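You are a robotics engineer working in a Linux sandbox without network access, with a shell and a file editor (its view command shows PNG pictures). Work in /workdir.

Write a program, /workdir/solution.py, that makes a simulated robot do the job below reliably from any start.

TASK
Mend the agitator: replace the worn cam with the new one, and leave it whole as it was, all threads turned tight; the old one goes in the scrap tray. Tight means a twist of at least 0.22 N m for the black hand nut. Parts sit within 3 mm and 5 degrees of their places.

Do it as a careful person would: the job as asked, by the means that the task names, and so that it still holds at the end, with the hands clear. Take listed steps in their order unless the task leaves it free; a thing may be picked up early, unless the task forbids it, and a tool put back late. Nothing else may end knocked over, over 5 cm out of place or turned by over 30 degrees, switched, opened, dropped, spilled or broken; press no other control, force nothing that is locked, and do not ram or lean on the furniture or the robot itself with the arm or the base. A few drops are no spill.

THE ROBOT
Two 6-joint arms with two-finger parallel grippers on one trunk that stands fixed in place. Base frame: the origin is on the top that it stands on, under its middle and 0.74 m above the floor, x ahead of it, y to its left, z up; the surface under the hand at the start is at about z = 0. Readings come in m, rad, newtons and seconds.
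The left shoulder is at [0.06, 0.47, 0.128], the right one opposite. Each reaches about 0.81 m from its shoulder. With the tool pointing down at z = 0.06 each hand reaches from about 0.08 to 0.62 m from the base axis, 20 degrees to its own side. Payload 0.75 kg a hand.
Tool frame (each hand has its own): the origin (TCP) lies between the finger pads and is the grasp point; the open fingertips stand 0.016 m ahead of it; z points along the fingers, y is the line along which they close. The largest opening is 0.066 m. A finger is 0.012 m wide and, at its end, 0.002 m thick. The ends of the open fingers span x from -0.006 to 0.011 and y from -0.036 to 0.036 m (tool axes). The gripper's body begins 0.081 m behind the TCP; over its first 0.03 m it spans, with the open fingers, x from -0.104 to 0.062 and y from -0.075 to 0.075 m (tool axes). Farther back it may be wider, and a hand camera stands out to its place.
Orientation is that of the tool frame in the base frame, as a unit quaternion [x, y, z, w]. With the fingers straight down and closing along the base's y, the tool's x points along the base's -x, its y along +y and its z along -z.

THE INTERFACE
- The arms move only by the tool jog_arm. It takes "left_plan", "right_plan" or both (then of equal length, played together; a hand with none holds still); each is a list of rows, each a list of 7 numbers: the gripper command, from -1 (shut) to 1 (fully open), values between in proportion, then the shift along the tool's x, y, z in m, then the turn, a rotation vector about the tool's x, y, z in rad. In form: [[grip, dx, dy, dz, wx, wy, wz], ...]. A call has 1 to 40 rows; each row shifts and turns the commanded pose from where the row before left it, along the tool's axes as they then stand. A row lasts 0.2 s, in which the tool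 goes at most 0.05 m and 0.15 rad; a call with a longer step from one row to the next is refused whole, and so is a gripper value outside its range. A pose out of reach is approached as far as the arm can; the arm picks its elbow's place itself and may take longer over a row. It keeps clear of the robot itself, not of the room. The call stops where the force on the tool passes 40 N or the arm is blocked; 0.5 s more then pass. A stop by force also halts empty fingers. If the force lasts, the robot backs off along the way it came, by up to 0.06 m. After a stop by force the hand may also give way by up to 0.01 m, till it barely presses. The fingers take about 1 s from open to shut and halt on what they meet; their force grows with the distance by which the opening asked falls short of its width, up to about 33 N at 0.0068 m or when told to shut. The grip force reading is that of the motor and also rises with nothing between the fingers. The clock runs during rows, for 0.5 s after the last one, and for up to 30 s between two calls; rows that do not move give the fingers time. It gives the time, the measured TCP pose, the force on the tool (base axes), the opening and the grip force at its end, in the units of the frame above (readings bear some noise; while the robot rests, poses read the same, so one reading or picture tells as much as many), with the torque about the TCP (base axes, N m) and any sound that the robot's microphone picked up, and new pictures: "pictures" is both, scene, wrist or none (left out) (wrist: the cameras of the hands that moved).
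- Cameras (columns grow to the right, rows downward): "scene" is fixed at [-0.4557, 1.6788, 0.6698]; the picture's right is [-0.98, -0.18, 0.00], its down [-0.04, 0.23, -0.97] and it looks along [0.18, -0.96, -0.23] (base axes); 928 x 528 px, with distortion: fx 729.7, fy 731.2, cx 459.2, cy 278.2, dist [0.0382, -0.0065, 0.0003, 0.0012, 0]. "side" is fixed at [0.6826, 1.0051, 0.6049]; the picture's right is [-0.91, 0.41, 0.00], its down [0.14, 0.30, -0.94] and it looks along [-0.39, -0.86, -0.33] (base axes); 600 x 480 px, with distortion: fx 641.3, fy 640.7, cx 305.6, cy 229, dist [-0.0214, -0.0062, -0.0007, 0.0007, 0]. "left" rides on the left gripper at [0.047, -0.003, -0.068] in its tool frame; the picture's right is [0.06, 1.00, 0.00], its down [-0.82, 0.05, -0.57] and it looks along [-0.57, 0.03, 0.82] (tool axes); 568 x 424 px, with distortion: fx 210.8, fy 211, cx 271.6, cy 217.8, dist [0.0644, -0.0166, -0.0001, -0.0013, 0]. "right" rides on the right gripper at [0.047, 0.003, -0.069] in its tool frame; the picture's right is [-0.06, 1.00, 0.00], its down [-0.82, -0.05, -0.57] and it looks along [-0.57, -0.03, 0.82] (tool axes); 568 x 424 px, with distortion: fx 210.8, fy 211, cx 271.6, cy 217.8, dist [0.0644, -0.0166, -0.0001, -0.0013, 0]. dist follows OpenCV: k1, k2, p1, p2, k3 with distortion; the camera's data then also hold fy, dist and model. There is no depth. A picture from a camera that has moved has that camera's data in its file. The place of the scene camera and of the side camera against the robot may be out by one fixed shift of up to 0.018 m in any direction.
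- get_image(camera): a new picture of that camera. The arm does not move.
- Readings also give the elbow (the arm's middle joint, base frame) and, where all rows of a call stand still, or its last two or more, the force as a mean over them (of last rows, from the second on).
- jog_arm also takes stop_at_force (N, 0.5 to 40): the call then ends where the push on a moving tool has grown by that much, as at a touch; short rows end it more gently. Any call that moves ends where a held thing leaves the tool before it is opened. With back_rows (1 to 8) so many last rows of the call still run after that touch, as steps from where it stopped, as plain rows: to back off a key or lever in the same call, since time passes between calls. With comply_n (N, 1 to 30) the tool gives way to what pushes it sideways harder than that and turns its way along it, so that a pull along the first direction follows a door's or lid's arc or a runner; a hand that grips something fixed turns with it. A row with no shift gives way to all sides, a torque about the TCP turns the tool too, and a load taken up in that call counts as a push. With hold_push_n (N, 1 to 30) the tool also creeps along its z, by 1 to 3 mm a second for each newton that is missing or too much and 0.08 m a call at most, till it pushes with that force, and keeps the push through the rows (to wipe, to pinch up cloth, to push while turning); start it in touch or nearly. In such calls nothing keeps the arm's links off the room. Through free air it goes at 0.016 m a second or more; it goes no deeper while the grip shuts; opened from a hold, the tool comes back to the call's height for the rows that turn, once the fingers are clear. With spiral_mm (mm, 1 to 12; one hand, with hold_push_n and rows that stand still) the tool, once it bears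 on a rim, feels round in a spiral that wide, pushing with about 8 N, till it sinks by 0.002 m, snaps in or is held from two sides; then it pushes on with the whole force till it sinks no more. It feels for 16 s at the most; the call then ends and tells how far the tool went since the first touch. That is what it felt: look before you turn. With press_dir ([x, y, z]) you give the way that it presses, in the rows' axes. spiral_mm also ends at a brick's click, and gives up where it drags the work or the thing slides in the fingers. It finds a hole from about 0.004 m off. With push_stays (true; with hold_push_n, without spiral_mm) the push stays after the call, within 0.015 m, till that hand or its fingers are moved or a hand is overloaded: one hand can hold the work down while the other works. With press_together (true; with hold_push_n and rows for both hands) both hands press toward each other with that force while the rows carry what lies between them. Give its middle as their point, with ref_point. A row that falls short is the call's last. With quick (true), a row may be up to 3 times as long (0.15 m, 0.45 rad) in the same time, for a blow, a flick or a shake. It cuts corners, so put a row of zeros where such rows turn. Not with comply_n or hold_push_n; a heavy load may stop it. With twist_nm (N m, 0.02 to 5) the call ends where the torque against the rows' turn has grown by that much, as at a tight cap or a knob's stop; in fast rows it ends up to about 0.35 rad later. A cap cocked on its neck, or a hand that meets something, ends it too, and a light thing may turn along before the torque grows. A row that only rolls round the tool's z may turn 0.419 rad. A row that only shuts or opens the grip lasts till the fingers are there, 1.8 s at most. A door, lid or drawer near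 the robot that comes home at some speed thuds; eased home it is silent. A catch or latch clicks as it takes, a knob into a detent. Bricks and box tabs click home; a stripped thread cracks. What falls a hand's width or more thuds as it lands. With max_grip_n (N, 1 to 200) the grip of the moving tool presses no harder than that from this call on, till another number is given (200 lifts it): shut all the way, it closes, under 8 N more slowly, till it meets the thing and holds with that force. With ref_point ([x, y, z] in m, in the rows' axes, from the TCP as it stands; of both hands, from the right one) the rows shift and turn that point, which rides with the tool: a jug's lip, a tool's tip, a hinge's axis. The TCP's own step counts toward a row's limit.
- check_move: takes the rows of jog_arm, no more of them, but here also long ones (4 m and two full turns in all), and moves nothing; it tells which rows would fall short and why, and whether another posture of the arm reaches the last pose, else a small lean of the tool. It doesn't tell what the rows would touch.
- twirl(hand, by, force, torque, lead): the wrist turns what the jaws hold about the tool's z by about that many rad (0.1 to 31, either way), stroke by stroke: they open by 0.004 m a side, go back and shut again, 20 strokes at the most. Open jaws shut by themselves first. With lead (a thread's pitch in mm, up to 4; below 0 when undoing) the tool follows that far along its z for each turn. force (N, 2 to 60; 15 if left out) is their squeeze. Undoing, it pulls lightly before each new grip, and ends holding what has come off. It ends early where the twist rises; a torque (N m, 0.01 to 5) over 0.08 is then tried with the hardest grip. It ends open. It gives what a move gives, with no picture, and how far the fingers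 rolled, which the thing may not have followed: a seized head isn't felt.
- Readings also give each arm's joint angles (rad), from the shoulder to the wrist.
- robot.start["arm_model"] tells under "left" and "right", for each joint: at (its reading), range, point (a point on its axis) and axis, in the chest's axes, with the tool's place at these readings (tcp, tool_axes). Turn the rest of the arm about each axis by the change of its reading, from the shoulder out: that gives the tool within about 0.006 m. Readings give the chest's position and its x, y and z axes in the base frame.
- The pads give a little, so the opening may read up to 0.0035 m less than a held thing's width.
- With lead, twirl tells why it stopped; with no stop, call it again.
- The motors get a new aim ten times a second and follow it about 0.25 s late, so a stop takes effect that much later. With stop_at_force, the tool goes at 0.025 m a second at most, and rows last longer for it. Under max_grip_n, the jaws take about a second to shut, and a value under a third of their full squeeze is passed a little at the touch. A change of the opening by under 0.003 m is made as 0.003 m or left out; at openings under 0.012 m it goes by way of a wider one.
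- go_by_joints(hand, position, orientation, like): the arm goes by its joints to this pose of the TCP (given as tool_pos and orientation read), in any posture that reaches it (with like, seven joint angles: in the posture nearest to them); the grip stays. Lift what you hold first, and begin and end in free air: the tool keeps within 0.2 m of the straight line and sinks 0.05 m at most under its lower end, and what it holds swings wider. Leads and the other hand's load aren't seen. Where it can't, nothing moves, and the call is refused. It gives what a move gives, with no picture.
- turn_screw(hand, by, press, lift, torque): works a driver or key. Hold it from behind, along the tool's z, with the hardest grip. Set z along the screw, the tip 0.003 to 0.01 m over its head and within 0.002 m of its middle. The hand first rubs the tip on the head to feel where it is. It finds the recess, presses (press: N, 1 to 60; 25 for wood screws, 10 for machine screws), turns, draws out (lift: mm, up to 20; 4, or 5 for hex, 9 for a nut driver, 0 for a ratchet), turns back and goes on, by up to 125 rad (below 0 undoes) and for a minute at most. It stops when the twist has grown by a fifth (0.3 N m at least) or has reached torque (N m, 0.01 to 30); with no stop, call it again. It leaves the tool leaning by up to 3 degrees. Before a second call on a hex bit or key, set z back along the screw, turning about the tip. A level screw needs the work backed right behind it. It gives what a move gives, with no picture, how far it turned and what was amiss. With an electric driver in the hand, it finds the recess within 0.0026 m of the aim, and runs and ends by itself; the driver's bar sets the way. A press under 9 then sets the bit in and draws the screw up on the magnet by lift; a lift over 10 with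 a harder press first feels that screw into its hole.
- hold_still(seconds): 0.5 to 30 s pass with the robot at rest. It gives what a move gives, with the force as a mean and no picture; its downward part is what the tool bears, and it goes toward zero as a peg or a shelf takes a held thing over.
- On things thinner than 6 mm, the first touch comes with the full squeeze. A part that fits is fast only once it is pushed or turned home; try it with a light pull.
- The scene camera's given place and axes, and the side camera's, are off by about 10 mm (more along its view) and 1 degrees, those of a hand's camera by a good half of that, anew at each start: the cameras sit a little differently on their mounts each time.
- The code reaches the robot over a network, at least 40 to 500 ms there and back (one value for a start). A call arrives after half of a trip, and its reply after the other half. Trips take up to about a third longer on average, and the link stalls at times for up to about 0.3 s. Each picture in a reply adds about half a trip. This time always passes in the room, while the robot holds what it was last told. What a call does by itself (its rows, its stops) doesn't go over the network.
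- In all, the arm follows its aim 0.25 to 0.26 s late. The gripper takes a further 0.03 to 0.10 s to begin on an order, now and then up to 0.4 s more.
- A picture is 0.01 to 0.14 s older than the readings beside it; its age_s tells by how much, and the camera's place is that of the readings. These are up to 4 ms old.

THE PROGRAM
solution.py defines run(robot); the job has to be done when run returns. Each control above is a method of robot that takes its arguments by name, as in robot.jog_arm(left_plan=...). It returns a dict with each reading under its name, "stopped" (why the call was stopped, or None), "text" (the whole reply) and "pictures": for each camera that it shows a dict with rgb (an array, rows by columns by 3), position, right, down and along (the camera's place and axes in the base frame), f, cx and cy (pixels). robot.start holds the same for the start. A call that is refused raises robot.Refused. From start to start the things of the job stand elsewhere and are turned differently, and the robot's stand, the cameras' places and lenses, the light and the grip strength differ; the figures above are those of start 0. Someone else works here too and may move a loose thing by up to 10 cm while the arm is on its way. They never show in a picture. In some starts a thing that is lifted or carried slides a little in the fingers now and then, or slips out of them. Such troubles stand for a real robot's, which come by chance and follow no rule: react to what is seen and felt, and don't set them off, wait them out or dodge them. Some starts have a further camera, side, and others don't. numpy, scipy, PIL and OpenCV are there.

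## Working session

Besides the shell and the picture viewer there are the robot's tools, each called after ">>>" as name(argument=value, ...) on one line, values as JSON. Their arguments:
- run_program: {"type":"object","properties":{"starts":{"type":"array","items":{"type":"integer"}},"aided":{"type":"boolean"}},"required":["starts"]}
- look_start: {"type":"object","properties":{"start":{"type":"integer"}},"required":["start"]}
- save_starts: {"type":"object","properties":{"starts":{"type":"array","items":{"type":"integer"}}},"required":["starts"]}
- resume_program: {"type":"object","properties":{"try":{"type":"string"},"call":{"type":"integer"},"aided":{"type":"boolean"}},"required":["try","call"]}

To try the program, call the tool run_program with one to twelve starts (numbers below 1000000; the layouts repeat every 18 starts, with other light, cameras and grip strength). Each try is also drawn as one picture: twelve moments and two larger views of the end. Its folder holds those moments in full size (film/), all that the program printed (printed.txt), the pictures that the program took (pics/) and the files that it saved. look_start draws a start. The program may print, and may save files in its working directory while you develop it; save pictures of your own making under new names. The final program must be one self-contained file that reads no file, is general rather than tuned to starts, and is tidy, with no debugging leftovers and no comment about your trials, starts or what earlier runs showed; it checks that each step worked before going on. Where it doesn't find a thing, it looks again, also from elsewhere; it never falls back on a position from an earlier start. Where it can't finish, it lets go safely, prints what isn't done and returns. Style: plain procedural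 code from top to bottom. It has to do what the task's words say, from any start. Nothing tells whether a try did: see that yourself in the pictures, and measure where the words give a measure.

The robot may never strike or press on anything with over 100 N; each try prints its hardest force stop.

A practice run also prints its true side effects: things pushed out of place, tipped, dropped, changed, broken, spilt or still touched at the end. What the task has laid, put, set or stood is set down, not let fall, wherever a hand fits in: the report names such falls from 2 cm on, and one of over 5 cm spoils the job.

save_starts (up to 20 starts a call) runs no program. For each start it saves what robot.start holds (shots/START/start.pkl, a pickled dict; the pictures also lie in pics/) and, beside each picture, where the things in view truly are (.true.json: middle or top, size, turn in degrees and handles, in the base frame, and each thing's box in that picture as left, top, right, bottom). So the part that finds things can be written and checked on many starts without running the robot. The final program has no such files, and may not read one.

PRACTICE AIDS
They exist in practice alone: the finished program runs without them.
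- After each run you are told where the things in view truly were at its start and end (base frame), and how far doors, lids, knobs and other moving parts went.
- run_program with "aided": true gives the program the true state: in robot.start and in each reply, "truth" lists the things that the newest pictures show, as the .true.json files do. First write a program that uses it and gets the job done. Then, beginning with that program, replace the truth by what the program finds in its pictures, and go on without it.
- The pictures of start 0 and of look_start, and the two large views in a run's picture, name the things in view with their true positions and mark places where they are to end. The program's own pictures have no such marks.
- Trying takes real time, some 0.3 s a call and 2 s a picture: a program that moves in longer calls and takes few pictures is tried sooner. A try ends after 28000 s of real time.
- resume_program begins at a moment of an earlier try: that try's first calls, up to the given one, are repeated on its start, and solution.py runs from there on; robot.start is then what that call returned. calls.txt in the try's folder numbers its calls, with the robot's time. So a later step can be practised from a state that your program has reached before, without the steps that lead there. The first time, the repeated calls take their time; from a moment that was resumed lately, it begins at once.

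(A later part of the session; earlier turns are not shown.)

```bash
cd /workdir && cat src/b_fit.py
```

```text
# ---------------------------------------------------------------- fitting round things to a picture

def channel(pic, name):
    """An image in which the named colour is bright; 'rgb' is the picture itself."""
    if name not in pic:
        red, _, blue = np.moveaxis(pic['rgb'], 2, 0)
        pic[name] = blue - (0.5 if name == 'white' else 1.0) * red
    return pic[name]


def hidden(eye, points, solids, margin=0.0):
    """Which points are hidden from the eye by upright cylinders on the axis."""
    d = eye - points
    a = (d[:, :2] ** 2).sum(1) + 1e-12
    b = (points[:, :2] * d[:, :2]).sum(1)
    c = (points[:, :2] ** 2).sum(1)
    rise = np.where(np.abs(d[:, 2]) < 1e-9, 1e-9, d[:, 2])
    out = np.zeros(len(points), bool)
    for r, foot, top, _ in solids:
        square = b * b - a * (c - (r + margin) ** 2)
        root = np.sqrt(np.maximum(square, 0))
        t0, t1 = (foot - margin - points[:, 2]) / rise, (top + margin - points[:, 2]) / rise
        enter = np.maximum(np.maximum((-b - root) / a, np.minimum(t0, t1)), 0)
        leave = np.minimum(np.minimum((-b + root) / a, np.maximum(t0, t1)), 1)
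        out |= (square > 0) & (leave > enter)
    return out


def circle(r, z, n=72):
    """Points, tangents and outward directions of a level circle."""
    t = (np.arange(n) + 0.5) * 2 * np.pi / n
    out = np.stack([np.cos(t), np.sin(t), 0 * t], 1)
    return r * out + z * UP, np.cross(UP, out), out


def flanks(eye, solid, n):
    """The two straight lines of a cylinder's silhouette."""
    r, foot, top, _ = solid
    half = np.arccos(min(1.0, r / max(np.hypot(eye[0], eye[1]), 1e-6)))
    z = np.outer(foot + (top - foot) * (np.arange(n if half > 0.3 else 0) + 0.5) / max(n, 1), UP)
    out = [heading(np.arctan2(eye[1], eye[0]) + sense * half) for sense in (-1, 1)]
    return joined([(r * u + z, 0 * z + UP, 0 * z + u) for u in out])


def outline(eye, solid, n=72, sides=8):
    """The silhouette of a cylinder."""
    r, foot, top, _ = solid
    X, T, out = circle(r, 0.0, n)
    facing = out @ eye > r
    upper = ~facing if eye[2] > top else facing
    lower = ~facing if eye[2] < foot else facing
    return joined([only((X + top * UP, T, out + UP), upper), only((X + foot * UP, T, out - UP), lower),
                   flanks(eye, solid, sides)])


def solid_edges(eye, solid):
    """The silhouette of a cylinder, the near rim of its top face, and its bore."""
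    r, foot, top, bore = solid
    pieces = [outline(eye, solid, 64, int((top - foot) / 0.004))]
    if eye[2] > top + 0.2 * np.hypot(eye[0], eye[1]):
        rim = circle(r, top, 64)
        pieces.append(only(rim, rim[2] @ eye > r))
        if bore:
            pieces.append(circle(bore, top, int(16 + 1600 * bore)))
    return joined(pieces)


def part_edges(eye, name):
    """What shows of a part whose underside is at the origin; the cap is told by its colour and its hole."""
    r, foot, top, bore = PARTS[name]
    solid = (r, 0.0, top - foot, bore)
    if name != 'cap':
        return [('rgb', solid_edges(eye, solid))]
    hole = circle(*CAP_HOLE, 20)
    at_rim = hole[0] + (eye - hole[0]) * (top - foot - CAP_HOLE[1]) / max(eye[2] - CAP_HOLE[1], 1e-3)
    return [('blue', outline(eye, solid, 72, 8)), ('rgb', only(hole, np.hypot(*at_rim.T[:2]) < bore - 0.001))]


def gather_edges(pic, shape, position, axes, reach, cover):
    """Model points of a shape that should be in view, with the edges found near them."""
    seen = []
    for colour, (X, T, out) in shape(axes.T @ (pic['eye'] - position)):
        world = X @ axes.T + position
        pixels, normals = edge_normals(pic, world, T @ axes.T, out @ axes.T)
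        free = in_view(pic, world, cover)
        found, strength = find_edges(channel(pic, colour), pixels[free], normals[free], reach)
        seen.append((X[free], found, normals[free], (strength > 5) & inside(pic, found, 2)))
    return tuple(np.concatenate(column) for column in zip(*seen))


def in_view(pic, points, cover=None):
    """Which points lie in the picture, clear of the fingers and of a cover (a fit and its solid)."""
    pixels = project(pic, points)
    free = inside(pic, pixels) & ~lookup(finger_mask(pic), pixels) & ((points - pic['eye']) @ pic['axes'][:, 2] > 0.01)
    if cover is not None:
        position, axes = cover['position'], cover['axes']
        free &= ~hidden((pic['eye'] - position) @ axes, (points - position) @ axes, [cover['solid']], 0.002)
    return free


def fit_shape(pic, shape, position, axes, spread, reaches=(5, 3, 2), cover=None):
    """Fit the place and turn of a thing. spread tells how far each of the six may be from the guess."""
    spread, x = np.array(spread), np.zeros(6)

    def placed(x):
        return position + axes @ x[:3], axes @ rot(x[3:])

    def off(x):
        p, R = placed(x)
        return ((project(pic, X @ R.T + p) - found) * normals).sum(1)

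    for reach in reaches:
        X, found, normals, good = gather_edges(pic, shape, *placed(x), reach, cover)
        expected = len(X)
        X, found, normals = X[good], found[good], normals[good]
        if len(X) < 12:
            return dict(position=position, axes=axes, share=0.0, count=0)
        scale = max(0.35, reach / 8)
        for _ in range(6):
            r = off(x)
            J = np.array([(off(x + 1e-6 * e) - r) / 1e-6 for e in np.eye(6)]).T
            weight = 0.1 / (scale ** 2 + r ** 2)
            x = x - np.linalg.solve(J.T @ (weight[:, None] * J) + np.diag(spread ** -2.0),
                                    J.T @ (weight * r) + x / spread ** 2)
    close = np.abs(off(x)) < 0.8
    p, R = placed(x)
    fit = dict(position=p, axes=R, share=close.sum() / expected, count=int(close.sum()), edges=(X, found, normals))
    dev_fit(pic, shape, fit)  # dev
    return fit


def plan_view(pic, centre, span, step, axes=np.eye(3), cover=None):
    """The picture laid out on a plane: its points, their colours, and which of them are seen."""
    s = np.arange(-round(span / step), round(span / step) + 1) * step
    points = centre + s[None, :, None] * axes[:, 0] + s[:, None, None] * axes[:, 1]
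    pixels = project(pic, points).astype(np.float32)
    colours = cv2.remap(pic['rgb'], pixels, None, cv2.INTER_LINEAR, borderMode=cv2.BORDER_REPLICATE)
    return points, colours, in_view(pic, points.reshape(-1, 3), cover).reshape(points.shape[:2])


def edge_field(colours):
    """Each pixel's edge as a complex number: its size is the sureness, its angle twice that of the normal."""
    colours = cv2.GaussianBlur(np.sqrt(colours + 10), (0, 0), 1.2)
    change = cv2.Sobel(colours, -1, 1, 0) + 1j * cv2.Sobel(colours, -1, 0, 1)
    return (change ** 2).sum(2) / ((np.abs(change) ** 2).sum(2) + 0.5)


def circle_centres(pic, centre, radii, span, axes=np.eye(3), most=4):
    """The likeliest centres of concentric circles on a plane, within span of a point."""
    step = max(0.0005, np.linalg.norm(centre - pic['eye']) / 260, span / 200)
    points, colours, seen = plan_view(pic, centre, span + max(radii), step, axes)
    field = edge_field(colours) * seen
    n = int(max(radii) / step) + 4
    y, x = np.mgrid[-n:n + 1, -n:n + 1]
    band = sum(np.exp(-0.5 * ((np.hypot(x, y) - r / step) / 1.2) ** 2) / np.sqrt(r) for r in radii)
    wave = band / band.sum() * np.exp(2j * np.arctan2(y, x))
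    score = sum(cv2.filter2D(part(field).copy(), -1, part(wave).copy(), borderType=cv2.BORDER_CONSTANT)
                for part in (np.real, np.imag))
    score[np.linalg.norm(points - centre, axis=2) > span] = 0
    peaks = (score == cv2.dilate(score, np.ones((9, 9)))) & (score > max(0.06, 0.4 * score.max()))
    return points[peaks][np.argsort(-score[peaks])[:most]]


def colour_fits(name, rgb):
    """Whether colours could be those of the part's top face."""
    red, green, blue = np.moveaxis(np.asarray(rgb, float) + 4, -1, 0)
    return {'new cam': (green > 1.12 * red) & (green > 1.05 * blue),
            'cap': (blue > 1.25 * red) & (blue > 0.98 * green),
            'worn cam': (red > 1.22 * blue) & (red > green) & (red < 190),
            'ring': (red < 1.18 * blue) & (blue < 1.4 * red) & (green < 1.12 * blue) & (green > 65),
            'nut': (green < 115) & (red < 1.35 * blue) & (blue < 1.5 * red)}[name]


def fit_part(pic, name, position, axes, spread):
    """Fit a part, placed by the middle of its underside; gives None unless outline and colour agree."""
    r, foot, top, bore = PARTS[name]
    height = top - foot
    fit = fit_shape(pic, lambda eye: part_edges(eye, name), position, axes, spread)
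    eye = (pic['eye'] - fit['position']) @ fit['axes']
    if eye[2] - height > 0.6 * np.hypot(eye[0], eye[1]):
        face, least = circle((r + bore) / 2 if name != 'cap' else 0.8 * r, height, 24)[0], 0.65
    else:
        face, least = np.vstack([circle(r, z * height, 24)[0] for z in (0.15, 0.5, 0.85)]), 0.5
        face = face[face[:, :2] @ unit(eye[:2]) > 0.5 * r]
    face = face @ fit['axes'].T + fit['position']
    face = face[in_view(pic, face)]
    if fit['count'] < 30 or fit['share'] < 0.45 or len(face) < 8:
        return None
    colours = sample(pic['rgb'], project(pic, face))
    fit['colour'] = np.median(colours, 0)  # dev
    return dict(fit, solid=(r, 0.0, height, bore)) if colour_fits(name, colours).mean() > least else None


def best_of(fits):
    return max(filter(None, fits), key=lambda fit: fit['share'] * fit['count'], default=None)


def find_part(pic, name, near, span, axes=np.eye(3), rises=(0.0,), lean=0.02, possible=bool):
    """A part that stands along the axes' z, with its underside within span of near."""
    r, foot, top, bore = PARTS[name]
    lift = (top - foot) * axes[:, 2]
    fits = [fit_part(pic, name, centre - lift, axes, (0.01, 0.01, 0.006, lean, lean, 1e-5))
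            for rise in rises
            for centre in circle_centres(pic, near + lift + rise * axes[:, 2], (r, bore), span, axes)]
    return best_of(fit for fit in fits if fit and possible(fit))


def lying_guesses(pic, name, near, span):
    """Likely poses of a part on its side, by how well the picture's edges run along its outline."""
    r, foot, top, _ = PARTS[name]
    points, colours, seen = plan_view(pic, at_height(near, r), span, 0.002)
    points = points[seen & (cv2.dilate(colour_fits(name, colours).astype(np.uint8), np.ones((7, 7))) > 0)]
    field, half = edge_field(pic['rgb']), np.linspace(-0.5, 0.5, 7)
    around = np.pi * np.r_[half, [0.5] * 3, -half, [-0.5] * 3, -1 - half][:, None, None]
    lengthwise = (top - foot) / 2 * np.r_[[1] * 7, 0.5, 0, -0.5, [-1] * 7, -0.5, 0, 0.5, [1] * 7][:, None, None]
    rated = []
    for angle in np.radians(np.arange(0, 360, 10)):
        axis = heading(angle)
        middles = points[(pic['eye'] - points) @ axis > 0]
        across = unit(np.cross(axis, pic['eye'] - middles))
        line = project(pic, middles + lengthwise * axis
                       + r * (np.sin(around) * across + np.cos(around) * np.cross(across, axis)))
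        piece = np.diff(line, axis=0) @ [1, 1j]
        match = -(lookup(field, (line[1:] + line[:-1]) / 2) * piece.conj() ** 2).real / (np.abs(piece) + 1e-6)
        rated.append(np.c_[match.sum(0) / np.abs(piece).sum(0), middles, 0.03 * axis + 0 * middles])
    rated = np.vstack(rated)
    for _ in range(6):
        if len(rated):
            best = rated[np.argmax(rated[:, 0])]
            rated = rated[np.linalg.norm(rated[:, 1:] - best[1:], axis=1) > 0.012]
            axis = unit(best[4:])
            yield best[1:4] - (top - foot) / 2 * axis, np.array([UP, np.cross(axis, UP), axis]).T


def dog_angle(pic, fit, radius=0.0232):
    """The direction of one of the new cam's four white dogs."""
    X, _, out = circle(radius, 0.019)
    blue = sample(pic['rgb'][..., 2], project(pic, X + fit['position']))
    return np.angle((blue * (out[:, 0] + 1j * out[:, 1]) ** 4).sum()) / 4


def hole_contrast(pic, fit, z):
    """How much a small spot stands out from its surroundings at a height on a fitted axis."""
    colours = np.log(plan_view(pic, axis_at(fit, z), 0.01, 0.0025, fit['axes'])[1] + 10)
    return np.linalg.norm(colours - cv2.medianBlur(colours, 5), axis=2)[3:6, 3:6].max()


def upside_down(pic, name, fit):
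    """The cap then shows its hole on top, and the new cam's dogs slant the other way; the rest are alike both ways up."""
    if name == 'cap':
        note('   cap tell', hole_contrast(pic, fit, fit['solid'][2]), hole_contrast(pic, fit, CAP_HOLE[1]))  # dev
        return hole_contrast(pic, fit, fit['solid'][2]) > max(0.5, hole_contrast(pic, fit, CAP_HOLE[1]))
    return name == 'new cam' and wrap(dog_angle(pic, fit, 0.025) - dog_angle(pic, fit, 0.0222), np.pi / 2) < 0


def find_fallen(pic, name, near, span):
    """A part that stands either way up, leans or lies on its side."""
    lying = [fit_part(pic, name, position, axes, (0.004, 0.01, 0.01, 0.2, 0.1, 1e-5))
             for position, axes in lying_guesses(pic, name, near, span)]
    fit = best_of(lying + [find_part(pic, name, near, span) or find_part(pic, name, near, span, lean=0.15)])
    if fit and fit['axes'][2, 2] > 0.7 and upside_down(pic, name, fit):
        fit.update(position=axis_at(fit, fit['solid'][2]), axes=fit['axes'] * [1, -1, -1])
    return fit


def stack_solids(parts):
    return [AUGER, POST, POST_TOP, THREAD, PIN] + [PARTS[name] for name in parts]


def disc_edges(eye, solids):
    rim = outline(eye, DISC, 120, 0)
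    hub = [(0.031, 0.05, 0.127, 0), (0.04, 0.006, 0.05, 0), (0.086, 0.008, 0.03 if eye[2] < 0.2 else 0.009, 0)]
    return only(rim, ~hidden(eye, rim[0], hub) & ~hidden(eye, rim[0], solids, 0.002))


def stack_edges(eye, parts):
    """What shows of the agitator with these parts on it."""
    solids = stack_solids(parts)
    pieces = [solid_edges(eye, PARTS[name]) for name in parts[-2:]] + [flanks(eye, THREAD, 5), flanks(eye, PIN, 5)]
    if len(parts) < 2:
        pieces += [circle(AUGER[0], AUGER[2]), circle(POST[0], POST[2], 36), flanks(eye, POST, 8)]
    if len(parts) == 2:
        pieces.append(circle(POST_TOP[0], POST_TOP[2], 36))
    edge = joined(pieces)
    return [('white', disc_edges(eye, solids)), ('rgb', only(edge, ~hidden(eye, edge[0], solids, -0.0004)))]


def fit_foot(pic, stack, cover=None):
    """The agitator's axis moved to where its foot is now."""
    fit = fit_shape(pic, lambda eye: [('white', disc_edges(eye, [AUGER]))], stack['position'], stack['axes'],
                    (0.01, 0.01, 1e-5 if cover else 0.001, 1e-5, 1e-5, 1e-5), (8, 4, 2), cover)
    return fit if fit['share'] > 0.5 and fit['count'] >= 15 else None


def fit_stack(pic, parts, near, cover=None):
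    """The agitator's axis with these parts on it. The foot, which stands out best, is fitted first."""
    foot = fit_foot(pic, upright(at_height(near, 0.0)), cover)
    fit = foot and fit_shape(pic, lambda eye: stack_edges(eye, parts), foot['position'], np.eye(3),
                             (0.003, 0.003, 0.002, 0.005, 0.005, 1e-5), (4, 3, 2), cover)
    return fit if fit and fit['share'] > 0.5 else None


def find_stack(pic, parts, near, span):
    centres = circle_centres(pic, at_height(near, DISC[2]), DISC[:1], span, most=8)
    fit = best_of(fit_stack(pic, parts, centre) for centre in [near, *centres])
    return fit if fit and fit['count'] > 60 else None


def vane_angle(pic, stack):
    """The direction of one of the foot's four vanes, whose upper edges show as bright ridges."""
    score = 0
    for r, z in np.linspace((0.044, 0.043), (0.08, 0.029), 10):
        X, across, _ = circle(r, z, 360)
        left, ridge, right = (np.log(sample(pic['rgb'], project(pic, stack['position'] + X + s * across)).mean(1) + 10)
                              for s in (-0.004, 0.0, 0.004))
        free = ~hidden(pic['eye'] - stack['position'], X, [(0.031, 0.05, 0.15, 0)]) & in_view(pic, stack['position'] + X)
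        score = score + free * np.clip(ridge - (left + right) / 4 - np.maximum(left, right) / 2, -0.1, 0.2)
    score = sum(np.roll(score.reshape(4, 90).sum(0), k) for k in range(-2, 3))
    note('   vane', score.max())  # dev
    return np.radians(np.argmax(score) + 0.5)


def seated_dog_angle(pic, stack):
    """The direction of one of the new cam's dogs on the agitator, from where they hide its green side."""
    X, _, out = circle(PARTS['new cam'][0], 0.0, 360)
    near = out @ unit(at_height(pic['eye'] - stack['position'], 0.0)) > np.cos(np.pi / 4)
    red, green, _ = sample(pic['rgb'], project(pic, X[near] + axis_at(stack, PARTS['new cam'][1] + 0.012))).T
    return np.angle((np.log((red + 10) / (green + 10)) * (out[near, 0] + 1j * out[near, 1]) ** 4).sum()) / 4


def axis_at(fit, z):
    """The point of a fitted axis that lies z above its foot."""
    return fit['position'] + z * fit['axes'][:, 2]


def middle_of(fit):
    return axis_at(fit, fit['solid'][2] / 2)


def upright(position):
    return dict(position=position, axes=np.eye(3))


def whole_agitator(eye):
    cap = PARTS['cap']
    return [('white', disc_edges(eye, stack_solids(PARTS))), ('blue', outline(eye, cap))]


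def blobs(mask, least):
    count, labels, stats, centres = cv2.connectedComponentsWithStats(mask.astype(np.uint8))
    order = sorted(range(1, count), key=lambda i: -stats[i, 4])
    return [(centres[i], stats[i, 4], labels == i) for i in order[:8] if stats[i, 4] >= least]


def on_bench(point):
    return 0.03 < point[0] < 0.5 and abs(point[1]) < 0.45


def find_agitator(pic, near=None):
    """The whole agitator, found by its blue cap and proved by the outlines of cap and foot."""
    blue = colour_fits('cap', cv2.blur(pic['rgb'], (3, 3))) & ~finger_mask(pic)
    guesses = [at_height(on_plane(pic, centre, 0.205), 0.0) for centre, _, _ in blobs(blue, 150)]
    fits = [fit_shape(pic, whole_agitator, guess, np.eye(3), (0.05, 0.05, 0.02, 0.06, 0.06, 1e-5), (25, 16, 8, 4, 2))
            for guess in filter(on_bench, guesses + ([] if near is None else [near]))]
    return best_of(fit for fit in fits if fit['share'] > 0.55 and fit['count'] > 70)


def calibrate_arm(hand, views):
    """Find the joints' errors that make the agitator stand upright, on the table, at one place."""
    spread = np.array([1e-4, 0.015, 0.02, 0.035, 0.035, 0.03, 0.02, 0.03, 0.004, 0.012])
    usual = np.array([0, 0, 0.005, 0, 0, 0, 0, 0.01, 0, 0])

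    def misfit(x):
        out = []
        for pic, fit in views:
            X, found, normals = fit['edges']
            out.append(((project(aim_picture(pic, x[:-2]), X + [*x[-2:], 0]) - found) * normals).sum(1))
        return np.r_[np.concatenate(out), 2 * (x[:-2] - usual) / spread]

    guess = np.r_[usual, views[-1][1]['position'][:2]]
    result = least_squares(misfit, guess, loss='soft_l1', x_scale=0.01)
    S['error'][hand] = result.x[:-2]
    ends = np.cumsum([len(fit['edges'][0]) for _, fit in views])
    worst = max(np.median(np.abs(r)) for r in np.split(result.fun, ends)[:-1])
    note('arm', hand, np.degrees(result.x[:6]), result.x[6:8], result.x[8] * 1e3, np.degrees(result.x[9]), 'at', result.x[-2:] * 1e3, 'worst', worst)  # dev
    return at_height(result.x[-2:], 0.0), worst
```

```bash
cd /workdir && cat src/c_survey.py; cat src/dev.py
```

```text
# ---------------------------------------------------------------- looking round

def rest_pose(hand):
    position = np.array([0.2, 0.35 * SIDE[hand], 0.28])
    return position, tool_axes(bearing(hand, position))


def view_pose(hand, point, distance, z, tilt=0.0):
    """A pose that looks at a point from a distance before it, on the line from the shoulder."""
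    yaw = bearing(hand, point)
    distance = min(distance, reach_to(hand, point) - 0.13)
    position = at_height(point, z) - distance * heading(yaw)
    return position, tool_axes(yaw, max(tilt, tilt_to_reach(hand, position, yaw)))


def go_to_rest(hand):
    p, R = pose(hand)
    z = max(p[2], 0.24)
    if joints(hand)[4] < 0.4 or abs(joints(hand)[3]) > 1.5:
        swing(hand, *rest_pose(hand))
    else:
        move(hand, view_pose(hand, p, 0.0, z), view_pose(hand, p, np.clip(reach_to(hand, p) - 0.25, 0, 0.12), z),
             rest_pose(hand))


def calibrate_colour(hand, views):
    """Balance the camera's colours on the cream plastic of the agitator."""
    colours = []
    for pic, fit in views:
        X = np.vstack([circle(0.075, 0.004, 36)[0]] + [circle(AUGER[0], z, 24)[0] for z in (0.07, 0.09, 0.11)])
        X = X[~hidden((pic['eye'] - fit['position']) @ fit['axes'], X, stack_solids(PARTS), -0.002)]
        X = X @ fit['axes'].T + fit['position']
        colours.append(sample(pic['rgb'], project(pic, X[in_view(pic, X)])))
    colours = np.vstack(colours)
    dimmer = colours[colours.max(1) <= np.median(colours.max(1))]
    tint = np.median(dimmer / dimmer.mean(1, keepdims=True), 0)
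    S['balance'][hand] = CREAM / (tint * np.median(colours.mean(1)))


def look_for_agitator(hand, pics):
    for x, y in ((0.22, 0.0), (0.22, -0.12), (0.22, 0.12), (0.34, 0.0), (0.14, 0.0)):
        move(hand, view_pose(hand, (x, y), 0.22, 0.3, np.radians(15)))
        pics.append(photo(hand))
        if calibrate_mount(hand, pics[-3:]):
            fit = find_agitator(aim_picture(pics[-1]))
            if fit:
                return at_height(axis_at(fit, 0.2), 0.0)
    raise Trouble('the agitator was not found')


def calibrate(hand):
    """Calibrate one arm and its camera on a few views of the whole agitator."""
    S['error'][hand] = np.zeros(10)
    pics, views = [take_in(hand, S['robot'].start['pictures'][hand])], []
    place = look_for_agitator(hand, pics)
    for distance, z, tilt in ((0.18, 0.27, 0), (0.2, 0.15, 30), (0.11, 0.23, 10), (0.05, 0.275, 0)):
        move(hand, view_pose(hand, place, distance, z, np.radians(tilt)))
        pics.append(photo(hand))
        calibrate_mount(hand, pics[-6:])
        fit = find_agitator(aim_picture(pics[-1]), place)
        if fit is None:
            raise Trouble('the agitator was lost from view')
        views.append((pics[-1], fit))
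        place, worst = calibrate_arm(hand, views)
        if worst > 1.3:
            raise Trouble('the views of the agitator disagree')
    calibrate_colour(hand, views)
    S['stack'][hand] = upright(place)


def look_at_stack(hand):
    """Find the agitator's axis afresh, from wider off if it is not where it was."""
    near = S['stack'][hand]['position']
    for distance, z, span in ((0.02, 0.25, 0.03), (0.12, 0.27, 0.13), (0.02, 0.28, 0.13), (0.2, 0.28, 0.2)):
        move(hand, view_pose(hand, near, distance, z))
        fit = find_stack(photo(hand), S['on'], near, span)
        if fit:
            S['stack'][hand] = fit
            return fit
    raise Trouble('the agitator was not seen with the parts that it should carry')


def table_map(pic, centre, z, cover=None):
    """Points of a level plane, and where it shows bare table or something dark and colourless."""
    points, colours, seen = plan_view(pic, at_height(centre, z), 0.24, MAP_STEP, cover=cover)
    logs = np.log(cv2.blur(colours, (3, 3)) + 8)
    if seen.mean() < 0.1:
        raise Trouble('the table is out of view')
    warm = seen & (logs[..., 0] - logs[..., 2] > 0.2)
    change = logs - np.median(logs[warm if warm.mean() > 0.03 else seen], 0)
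    light = change.mean(2)
    tint = np.linalg.norm(change - light[..., None], axis=2)
    return points, seen & (tint < 0.17) & (np.abs(light) < 0.55), seen & (tint > 0.12) & (light < -0.3)


def room_in(mask):
    """How far each point of a map is from the edge of the mask."""
    return cv2.distanceTransform(np.pad(mask, 1).astype(np.uint8), cv2.DIST_L2, 5)[1:-1, 1:-1] * MAP_STEP


def free_spots(hand):
    """Places on the bare table with room for a part and for the hand, those near the agitator first."""
    spots = []
    for x, y, least in ((0.04, 0.23, 0.06), (0.28, 0.42, 0.06), (0.08, 0.25, 0.05), (0.3, 0.3, 0.05)):
        centre = np.array([x, y * SIDE[hand], 0.0])
        move(hand, view_pose(hand, centre, 0.05, 0.3))
        points, bare, _ = table_map(photo(hand), centre, 0.0)
        way = np.linalg.norm(points - S['stack'][hand]['position'], axis=2)
        reach = reach_to(hand, points)
        good = ((room_in(bare) > least) & (way > 0.16) & (np.linalg.norm(points, axis=2) > 0.18)
                & (reach > 0.17) & (reach < 0.42) & (points[..., 0] > -0.03))
        while good.any() and len(spots) < 3:
            spots.append(points[good][np.argmin(way[good])])
            good &= np.linalg.norm(points - spots[-1], axis=2) > 0.07
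        if spots:
            note('spots', np.array(spots) * 1e3)  # dev
            return spots
    raise Trouble('there is no free place on the table')


def tray_in(pic, near):
    """The middle of the scrap tray's floor: the deepest point of a dark patch of the tray's width."""
    points, bare, dark = table_map(pic, near, 0.02)
    dark = cv2.morphologyEx(dark.astype(np.uint8), cv2.MORPH_CLOSE, np.ones((5, 5)))
    room = room_in(binary_fill_holes(dark))
    room[np.linalg.norm(points - S['stack'][pic['hand']]['position'], axis=2) < 0.12] = 0
    for _, _, patch in blobs(room > 0.045, 1):
        deepest = room[patch].max()
        centre = points[patch & (room > deepest - 0.004)].mean(0)
        around = np.abs(np.linalg.norm(points - centre, axis=2) - 0.105) < 0.01
        if deepest < 0.075 and bare[around].mean() > 0.25 and dark[np.linalg.norm(points - centre, axis=2) < 0.05].mean() > 0.5:
            return at_height(centre, TRAY_FLOOR)
    return None


def look_for_tray(hand):
    for x, y in ((0.26, 0.27), (0.16, 0.25), (0.36, 0.22), (0.32, 0.4)):
        centre = np.array([x, y * SIDE[hand], 0.0])
        move(hand, view_pose(hand, centre, 0.08, 0.3))
        tray = tray_in(photo(hand), centre)
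        if tray is not None:
            note('tray', tray * 1e3, tr('scrap'))  # dev
            return tray
    raise Trouble('the scrap tray was not found')


def see_part(hand, name, near, span, find=find_part):
    """Look from where the hand is for a part that stands about."""
    pic = photo(hand)
    fit = find(pic, name, near, span)
    note('see', name, fit and (middle_of(fit) * 1e3, fit['axes'][:, 2], round(fit['share'], 2), fit['count'], fit['colour']), tr(name))  # dev
    return fit and dict(fit, dogs=dog_angle(pic, fit))


def look_for_part(hand, name, find=find_part):
    """Find a part where it was last seen, else on this hand's side of the table. Two views have to agree."""
    foot = S['stack'][hand]['position']
    places = [S['place'][name]] if name in S['place'] else []
    places += [np.array([x, y * SIDE[hand], 0.0]) for x, y in ((0.25, 0.28), (0.08, 0.22), (0.3, 0.42), (0.02, 0.33))]
    places += [foot + [x, y * SIDE[hand], 0.0] for x, y in ((0.0, 0.14), (0.12, 0.1), (-0.1, 0.06), (0.0, -0.08))]
    for near in places:
        move(hand, view_pose(hand, near, 0.02, 0.26))
        first = see_part(hand, name, at_height(near, 0.0), 0.16, find)
        if first:
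            move(hand, view_pose(hand, middle_of(first), 0.06, 0.235))
            fit = see_part(hand, name, at_height(middle_of(first), 0.0), 0.04, find)
            if fit and np.linalg.norm((middle_of(fit) - middle_of(first))[:2]) < 0.012:
                S['place'][name] = at_height(middle_of(fit), 0.0)
                return fit
    raise Trouble(f'the {name} was not found')


import pickle, os, time
np.set_printoptions(precision=2, suppress=True, linewidth=250)
DEV = dict(calls=0, pics=0, truth={}, on=True)
def note(*a):
    s = ' '.join(f'{x:.3f}' if isinstance(x, (float, np.floating)) else str(x) for x in a)
    if DEV.get('offline'): print(s); return
    with open('dbg.txt', 'a') as f: f.write(f"[{DEV['calls']} {S['reply']['clock']:.0f}s] {s}\n")
def dev_call(name, arguments, reply):
    DEV['calls'] += 1
    for t in reply.get('truth') or []:
        if 'centre' in t: DEV['truth'][t['name']] = t
    ex = [l for l in reply['text'].split('\n') if not l.startswith(('left_', 'right_', 'left joints', 'right joints', 'chest', 'clock', 'taken', 'stops so far'))]
    if ex: note('   >>', name, {k: v for k, v in arguments.items() if 'plan' not in k}, ex)
def dev_photo(pic):
    DEV['pics'] += 1; pic['n'] = DEV['pics']
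    d = {k: v for k, v in pic.items()}; d['rgb'] = pic['rgb'].astype(np.float16)
    d['S'] = {k: v for k, v in S.items() if k not in ('robot', 'reply')}; d['truth'] = dict(DEV['truth'])
    d['reply'] = {k: v for k, v in S['reply'].items() if k not in ('pictures',)}
    d['calls'] = DEV['calls']
    pickle.dump(d, open(f"p{pic['n']:03d}.pkl", 'wb'))
def dev_fit(pic, shape, fit):
    if DEV.get('offline'): DEV.setdefault('fits', []).append((pic, fit)); return
    if 'n' in pic:
        X, found, normals = fit['edges']
        with open(f"p{pic['n']:03d}.fit", 'ab') as f: pickle.dump((project(pic, X @ fit['axes'].T + fit['position']), found), f)
NAMES = {'base': 'agitator base', 'auger': 'agitator auger', 'worn cam': 'worn cam', 'new cam': 'new cam', 'ring': 'thrust ring', 'nut': 'black hand nut', 'cap': 'blue softener cap', 'scrap': 'scrap tray'}
def tr(*names):
    out = []
    for n in names:
        t = DEV['truth'].get(NAMES[n])
        if t: out.append(f"{n}:{[round(v*1000) for v in t['centre']]} y{t['yaw']:.0f} t{t['tilt']}")
    return ' | '.join(out)
def show(h, tag='', *names):
    r = S['reply']; p, R = pose(h)
    note(tag, h, p * 1e3, 'z', np.degrees(R[:2, 2]), 'yaw', np.degrees(yaw_of(R)), 'F', r[h + '_force'], 'Tz', r[h + '_torque'][2], 'w', r[h + '_grip_width'] * 1e3, r[h + '_grasp_force'], tr(*names))
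def save_state(name='state'):
    pickle.dump(({k: v for k, v in S.items() if k not in ('robot', 'reply')}, DEV), open(f"{name}_{DEV['calls']}.pkl", 'wb'))
def load_state(robot, f):
    s, d = pickle.load(open(f, 'rb')); S.clear(); S.update(s); S.update(robot=robot, reply=robot.start); DEV.update(d)

def dev_creep(hand, point, line, lag):
    h, a = along(hand, point, line); R = pose(hand)[1]
    note('     creep', f'{h*1e3:.1f}', (a @ R)[:2] * 1e3, f'lag {lag*1e3:.1f}', np.degrees(line['axes'][:, 2] @ R)[:2], 'Fz', S['reply'][hand + '_force'][2])
def dev_stack(hand, f):
    note('stack', hand, f and (f['position'] * 1e3, np.degrees(f['axes'][:2, 2]), round(f['share'], 2), f['count']), tr('base'))
import warnings, traceback
def _warn(message, category, filename, lineno, file=None, line=None):
    note('WARNING', message, ''.join(traceback.format_stack()[-7:-2])[-600:])
warnings.showwarning = _warn
```

```bash
cd /workdir && sed -n 1,330p src/d_hands.py
```

```text
# ---------------------------------------------------------------- careful moves along an axis

PINCH = np.array([0.0, 0.0, 0.01])
PINCH_HEIGHT = {'cap': 0.016, 'nut': 0.016, 'ring': 0.014, 'worn cam': 0.016, 'new cam': 0.016}
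GRIP_FORCE = {'cap': 200, 'nut': 200, 'ring': 25, 'worn cam': 25, 'new cam': 25}
CLEAR = STUD_TOP + 0.009


def along(hand, point, line):
    """How high a point of the tool is on a line, and the way across from it to the line."""
    p, R = pose(hand)
    way, up = line['position'] - p - R @ point, line['axes'][:, 2]
    return -way @ up, way - (way @ up) * up


def nudge(hand, point, line, rise, steer=True):
    """One step along a line. The wrist, which has the least friction, steers the point onto it."""
    R = pose(hand)[1]
    wrist = np.array([0.0, 0.0, 0.2])
    lever, across = point + wrist, along(hand, point, line)[1] @ R
    turn = 0.8 * steer * np.cross(lever, np.clip(across, -0.005, 0.005)) / (lever @ lever) * [1, 1, 0]
    jog(hand, [np.r_[np.cross(turn, wrist) + rise * line['axes'][:, 2] @ R, turn]])


def creep(hand, point, line, height, step=0.005, steer_above=0.0):
    """Slide a point of the tool to a height on a line, unless it is held back; gives the height reached.

    The arm is soft, so how far it lags behind its orders tells how hard it presses or pulls.
    """
    now = along(hand, point, line)[0]
    sense, lag = np.sign(height - now), 0.0
    while sense * (height - now) > 0.0015 and lag < (0.026 if sense > 0 else 0.005):
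        asked, before = min(step, 0.7 * abs(height - now) + 0.0005 + lag), now
        nudge(hand, point, line, sense * asked, now > steer_above)
        now = along(hand, point, line)[0]
        went = sense * (now - before)
        lag = 0.0 if went > 0.6 * asked else lag + asked - went
        dev_creep(hand, point, line, lag)  # dev
    return now


def through(hand, point, line):
    """The line moved across so that it passes through a point of the tool."""
    return dict(line, position=line['position'] - along(hand, point, line)[1])


def hover(hand, point, place, axes):
    """Bring a point of the tool to a place, ready for going down."""
    position = place - axes @ point
    if np.linalg.norm(position - pose(hand)[0]) > 0.004:
        move(hand, (position, axes))
    settle(hand, position, axes)


def rolled(hand):
    """How far the hand is rolled about its own z; the two arms count this joint opposite ways."""
    q = joints(hand)
    _, R, J = forward(hand, q)
    return q[5] * np.sign(J[3:, 5] @ R[:, 2])


def roll(hand, angle, rise=0.0, step=0.4, **options):
    turn = angle - rolled(hand)
    n = max(1, int(np.ceil(abs(turn) / step)))
    return jog(hand, [[0, 0, -rise / n, 0, 0, turn / n]] * n, **options)


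def roll_to_yaw(hand, yaw):
    for _ in range(2):
        roll(hand, rolled(hand) - wrap(yaw - yaw_of(pose(hand)[1])), step=0.2)


# ---------------------------------------------------------------- room for the hand

# The open hand and the wrist as balls: x, y, z in tool axes, and radius. The fingertips come first.
HAND_BALLS = np.array([[2, 35, 10, 5], [2, -35, 10, 5], [0, 44, -22, 13], [0, -44, -22, 13], [0, 53, -62, 18],
                       [0, -53, -62, 18], [0, 52, -98, 24], [0, -52, -98, 24], [-84, 0, -98, 22], [-42, 0, -100, 24],
                       [40, 0, -98, 24], [0, 0, -150, 40], [0, 0, -200, 45], [0, 0, -240, 40]]) / 1000
LEANS = np.radians(np.arange(-35, 51, 5))
YAWS = np.radians(np.arange(-165, 166, 15))


def obstacles(hand, name):
    """What stands on the table besides this part, as upright cylinders: middle, radius and top."""
    foot = S['stack'][hand]['position']
    parked = [(place, PARTS[part][0], PARTS[part][2] - PARTS[part][1])
              for part, place in S['place'].items() if part not in [name, *S['on']]]
    return parked + [(foot, 0.027, STUD_TOP), (foot, 0.055, 0.05), (foot, DISC[0], 0.008), (np.zeros(3), 0.05, 1.0),
                     (shoulder(hand), 0.09, 0.03), (shoulder(hand), 0.05, 0.2)]


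def clearance(hand, name, position, axes):
    """How near the hand comes to anything as it goes down to this pose."""
    balls, sizes = position + HAND_BALLS[:, :3] @ axes.T, HAND_BALLS[:, 3]
    gaps = [(balls[:, 2] - sizes - 0.003)[2:]]
    for middle, radius, top in obstacles(hand, name):
        beside = np.linalg.norm((balls - middle)[:, :2], axis=1) - radius
        gaps.append(np.hypot(np.maximum(beside, 0), np.maximum(balls[:, 2] - top, 0)) - sizes)
    return np.concatenate(gaps).min()


def at_ease(hand, position, axes):
    """Whether the arm takes this pose well clear of its limits and of a straight wrist."""
    q = inverse(hand, position, axes)
    return (np.linalg.norm(forward(hand, q)[0] - position) < 0.002
            and q[1] > -1.7 and 0.5 < q[2] < 2.9 and abs(q[3]) < 1.2 and 0.45 < q[4] < 2.1 and abs(q[5]) < 2.8)


def choose_axes(hand, name, place, point, choices):
    """Of some (cost, yaw, lean), the cheapest with room for bringing a point of the tool to a place.

    Reaching out behind both the place and the agitator, where the leaflet leans back, costs extra.
    """
    rated, limit = [], max(place[0] + 0.04, S['stack'][hand]['position'][0] + 0.12)
    for cost, yaw, lean in choices:
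        axes = tool_axes(yaw, lean)
        x, _, z = (place + (HAND_BALLS[:, :3] - point) @ axes.T).T
        behind = np.max(x + HAND_BALLS[:, 3] - limit - 0.65 * z, initial=0.0)
        rated.append((cost + 20 * behind + 0.05 * abs(wrap(yaw - bearing(hand, place))), axes))
    for _, axes in sorted(rated, key=lambda choice: choice[0]):
        if clearance(hand, name, place - axes @ point, axes) > 0.002 and at_ease(hand, place - axes @ point, axes):
            return axes
    raise Trouble(f'there is no room for the hand at the {name}')


def lean_to_leave(up):
    """For a part whose top points along up in the tool's axes: a cost, and the best lean for setting it down.

    Upright costs nothing; where the hand cannot lean that far, the part should at least rest on a side or an end.
    """
    wanted = np.arctan2(-up[0], -up[2])
    leans = np.r_[np.clip(wanted, LEANS[0], LEANS[-1]), LEANS]
    off = np.abs(wrap(wanted - leans))
    return min(zip(off + 2 * np.abs(wrap(off, np.pi / 2)), leans))


# ---------------------------------------------------------------- taking and leaving parts

def tilt_for(hand, name):
    """How far the hand has to lean to take a part over the stud; the nut needs an upright hand."""
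    place = at_height(S['stack'][hand]['position'], 0.25 if name == 'cap' else 0.23)
    return 0.0 if name == 'nut' else tilt_to_reach(hand, place, bearing(hand, place))


def grip_axes(line, yaw, tilt):
    return turn_between(UP, line['axes'][:, 2]) @ tool_axes(yaw, tilt)


def shut_on(hand, name, underside, up):
    """Shut the fingers on a part and note how it lies in them."""
    width = set_grip(hand, 0.0, GRIP_FORCE[name])
    show(hand, 'shut', name, 'base')  # dev
    if not -0.0045 < width - 2 * PARTS[name][0] < (0.0105 if 'cam' in name else 0.002):
        raise Trouble(f'the fingers did not close on the {name}')
    p, R = pose(hand)
    S['held'][hand] = dict(name=name, width=width, offset=(underside - p) @ R * [1, 0, 1], up=up @ R)


def open_from(hand, name):
    """Open the fingers till they are just clear of a part."""
    held = S['held'].pop(hand, None)
    set_grip(hand, (held['width'] if held else 2 * PARTS[name][0]) + 0.014)


def see_held(hand, pic):
    """Measure how the part lies in the fingers now; it may have slid or swung between them."""
    held = S['held'][hand]
    p, R = pic['tool']

    def possible(fit):
        axis = np.linspace(fit['position'], axis_at(fit, fit['solid'][2]), 9)
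        return (np.linalg.norm(axis - p - R @ PINCH, axis=1).min() < 0.015
                and (held['name'] != 'cap' or hole_contrast(pic, fit, CAP_HOLE[1]) > 0.3))

    def search(swings, span, rises):
        return best_of(find_part(pic, held['name'], p + R @ held['offset'], span,
                                 turn_between(UP, R @ rot([0, swung, 0]) @ held['up']), rises, 0.1, possible)
                       for swung in swings)

    for _ in range(3):
        fit, before = search([0.0], 0.012, (-0.006, 0.0, 0.006)), held['up']
        if fit is None or fit['share'] < 0.6:
            other = search(np.radians([-45, -30, -15, 0, 15, 30, 45]), 0.025, (-0.016, -0.008, 0.0, 0.008))
            if fit is None or (other and other['share'] > fit['share'] + 0.15):
                fit = other
        if fit is None:
            raise Trouble(f"the {held['name']} does not lie well in the fingers")
        held.update(offset=(fit['position'] - p) @ R, up=fit['axes'][:, 2] @ R)
        if np.linalg.norm(held['up'] - before) < 0.06:
            break
    note('held', held['name'], held['offset'] * 1e3, np.degrees(held['up'][:2]), fit['share'], fit['count'], fit['colour'])  # dev
    return dict(fit, solid=(max(fit['solid'][0], DOG_RADIUS * (held['name'] == 'new cam')), *fit['solid'][1:]))


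def carry_axes(hand, yaw, up=UP):
    """The tool's axes that stand the held part upright."""
    held_up = S['held'][hand]['up']
    axes = tool_axes(yaw, np.arctan2(-held_up[0], -held_up[2]))
    return turn_between(axes @ held_up, up) @ axes


def carry_pose(hand, underside, yaw=None):
    axes = carry_axes(hand, bearing(hand, underside) if yaw is None else yaw)
    return underside - axes @ S['held'][hand]['offset'], axes


def before_stack(hand):
    """A point on the way between the agitator's top and the table."""
    foot = S['stack'][hand]['position']
    return at_height(foot, CLEAR) - 0.08 * heading(bearing(hand, foot))


def line_up_over_stack(hand, tilt):
    """Bring the open hand over the agitator's axis."""
    stack, height = look_at_stack(hand), PARTS['cap'][2] + 0.017 if 'cap' in S['on'] else CLEAR + 0.013
    for tries in range(4):
        hover(hand, PINCH, axis_at(stack, height), grip_axes(stack, bearing(hand, stack['position']), tilt))
        stack = fit_stack(photo(hand), S['on'], stack['position']) or look_at_stack(hand)
        S['stack'][hand] = stack
        dev_stack(hand, stack)  # dev
        if np.linalg.norm(along(hand, PINCH, stack)[1]) < 0.0025 + 0.0005 * tries:
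            return stack
    raise Trouble('the hand did not come to rest over the agitator')


def reach_down(hand, line, height):
    if creep(hand, PINCH, line, height, step=0.007) > height + 0.003:
        raise Trouble('the fingers met something on their way down')


def take_off(hand, name):
    """Take the uppermost part off the agitator."""
    stack, foot = line_up_over_stack(hand, tilt_for(hand, name)), PARTS[name][1]
    reach_down(hand, stack, foot + PINCH_HEIGHT[name])
    if name == 'nut':
        foot = unscrew(hand, stack)
    else:
        shut_on(hand, name, axis_at(stack, foot), stack['axes'][:, 2])
    point = S['held'][hand]['offset']
    line = through(hand, point, stack)
    if name == 'cap':
        creep(hand, point, line, foot + 0.009, steer_above=1.0)
    if creep(hand, point, line, CLEAR, step=0.007) < CLEAR - 0.004:
        raise Trouble(f'the {name} did not come off')
    S['on'].remove(name)
    roll(hand, 0.0)
    move(hand, carry_pose(hand, before_stack(hand)))
    see_held(hand, photo(hand))


def pick_axes(hand, name, fit):
    """The hand's axes for taking an upright part, or None where it has no room. The new cam is taken between its dogs."""
    line, yaw = upright(fit['position']), bearing(hand, fit['position'])
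    if name == 'new cam':
        yaw += wrap(fit['dogs'] + np.pi / 4 - yaw, np.pi / 2)
    axes = grip_axes(line, yaw, tilt_for(hand, name))
    position = axis_at(line, PINCH_HEIGHT[name]) - axes @ PINCH
    return axes if clearance(hand, name, position, axes) > -0.004 and 0.15 < reach_to(hand, position) < 0.56 else None


def pick_up(hand, name):
    """Take a part that stands on the table or in a tray."""
    fit = look_for_part(hand, name)
    for tries in range(4):
        axes = pick_axes(hand, name, fit)
        if axes is None:
            raise Trouble(f'there is no room for the hand at the {name}')
        hover(hand, PINCH, fit['position'] + 0.06 * UP, axes)
        fit = see_part(hand, name, fit['position'], 0.03) or look_for_part(hand, name)
        line = upright(fit['position'])
        height, across = along(hand, PINCH, line)
        if np.linalg.norm(across) < 0.003 + 0.0005 * tries and height < 0.08:
            break
    else:
        raise Trouble(f'the hand did not come to rest over the {name}')
    reach_down(hand, line, PINCH_HEIGHT[name])
    shut_on(hand, name, line['position'], UP)
    S['spots'].append(line['position'])
    shift(hand, 0.07 * UP, step=0.015)
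    see_held(hand, photo(hand))


def set_down(hand, spot):
    """Set the held part down on a spot, as nearly upright as can be, and let go; gives the way its top points."""
    held, line = S['held'][hand], upright(spot)
    name, (r, foot, top, _) = held['name'], PARTS[held['name']]
    lean = lean_to_leave(held['up'])[1]
    vertical, half = tool_axes(0.0, lean)[2], (top - foot) / 2 * held['up']
    point = held['offset'] + half - vertical * (abs(half @ vertical) + r * abs(np.cross(held['up'], vertical)[1]))
    axes = choose_axes(hand, name, spot, point, [(0.0, bearing(hand, spot) + yaw, lean) for yaw in YAWS])
    position = spot - axes @ point
    note('leave', name, np.degrees([wrap(yaw_of(axes) - bearing(hand, spot)), lean]), axes @ held['up'])  # dev
    move(hand, (at_height(position, max(pose(hand)[0][2], 0.12)), axes), (position + 0.05 * UP, axes))
    move(hand, (position + 0.025 * UP, axes), step=0.01)
    for _ in range(3):
        shift(hand, -(along(hand, point, line)[0] + 0.012) * UP, step=0.005, stop_at_force=4)
        note('set down', along(hand, point, line)[0] * 1e3)  # dev
        if along(hand, point, line)[0] < 0.006:
            break
    if along(hand, point, line)[0] > 0.018:
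        raise Trouble(f'something is in the way of the {name}')
    S['place'][name] = spot
    open_from(hand, name)
    shift(hand, 0.07 * UP, step=0.015)
    set_grip(hand, OPENING)
    return axes @ held['up']


def check_standing(hand, name):
    fit = see_part(hand, name, S['place'][name], 0.04)
    if fit is None:
        raise Trouble(f'the {name} does not stand where it was put')
    S['place'][name] = fit['position']


def park(hand):
    """Stand the held part on the next free place of the table."""
    if not S['spots']:
        raise Trouble('there is no free place on the table')
    return set_down(hand, S['spots'].pop(0))


def lay_in_tray(hand, tray):
    """Set the held part down in the scrap tray, after a look that the tray is still there."""
    move(hand, carry_pose(hand, at_height(tray, CLEAR)), carry_pose(hand, tray + 0.1 * UP))
    pic = photo(hand)
    points, bare, dark = table_map(pic, tray, TRAY_FLOOR, see_held(hand, pic))
    near = np.linalg.norm(points - tray, axis=2) < 0.045
    note('over tray', bare[near].sum(), dark[near].sum(), near.sum())  # dev
    if bare[near].sum() > 0.3 * dark[near].sum():
```

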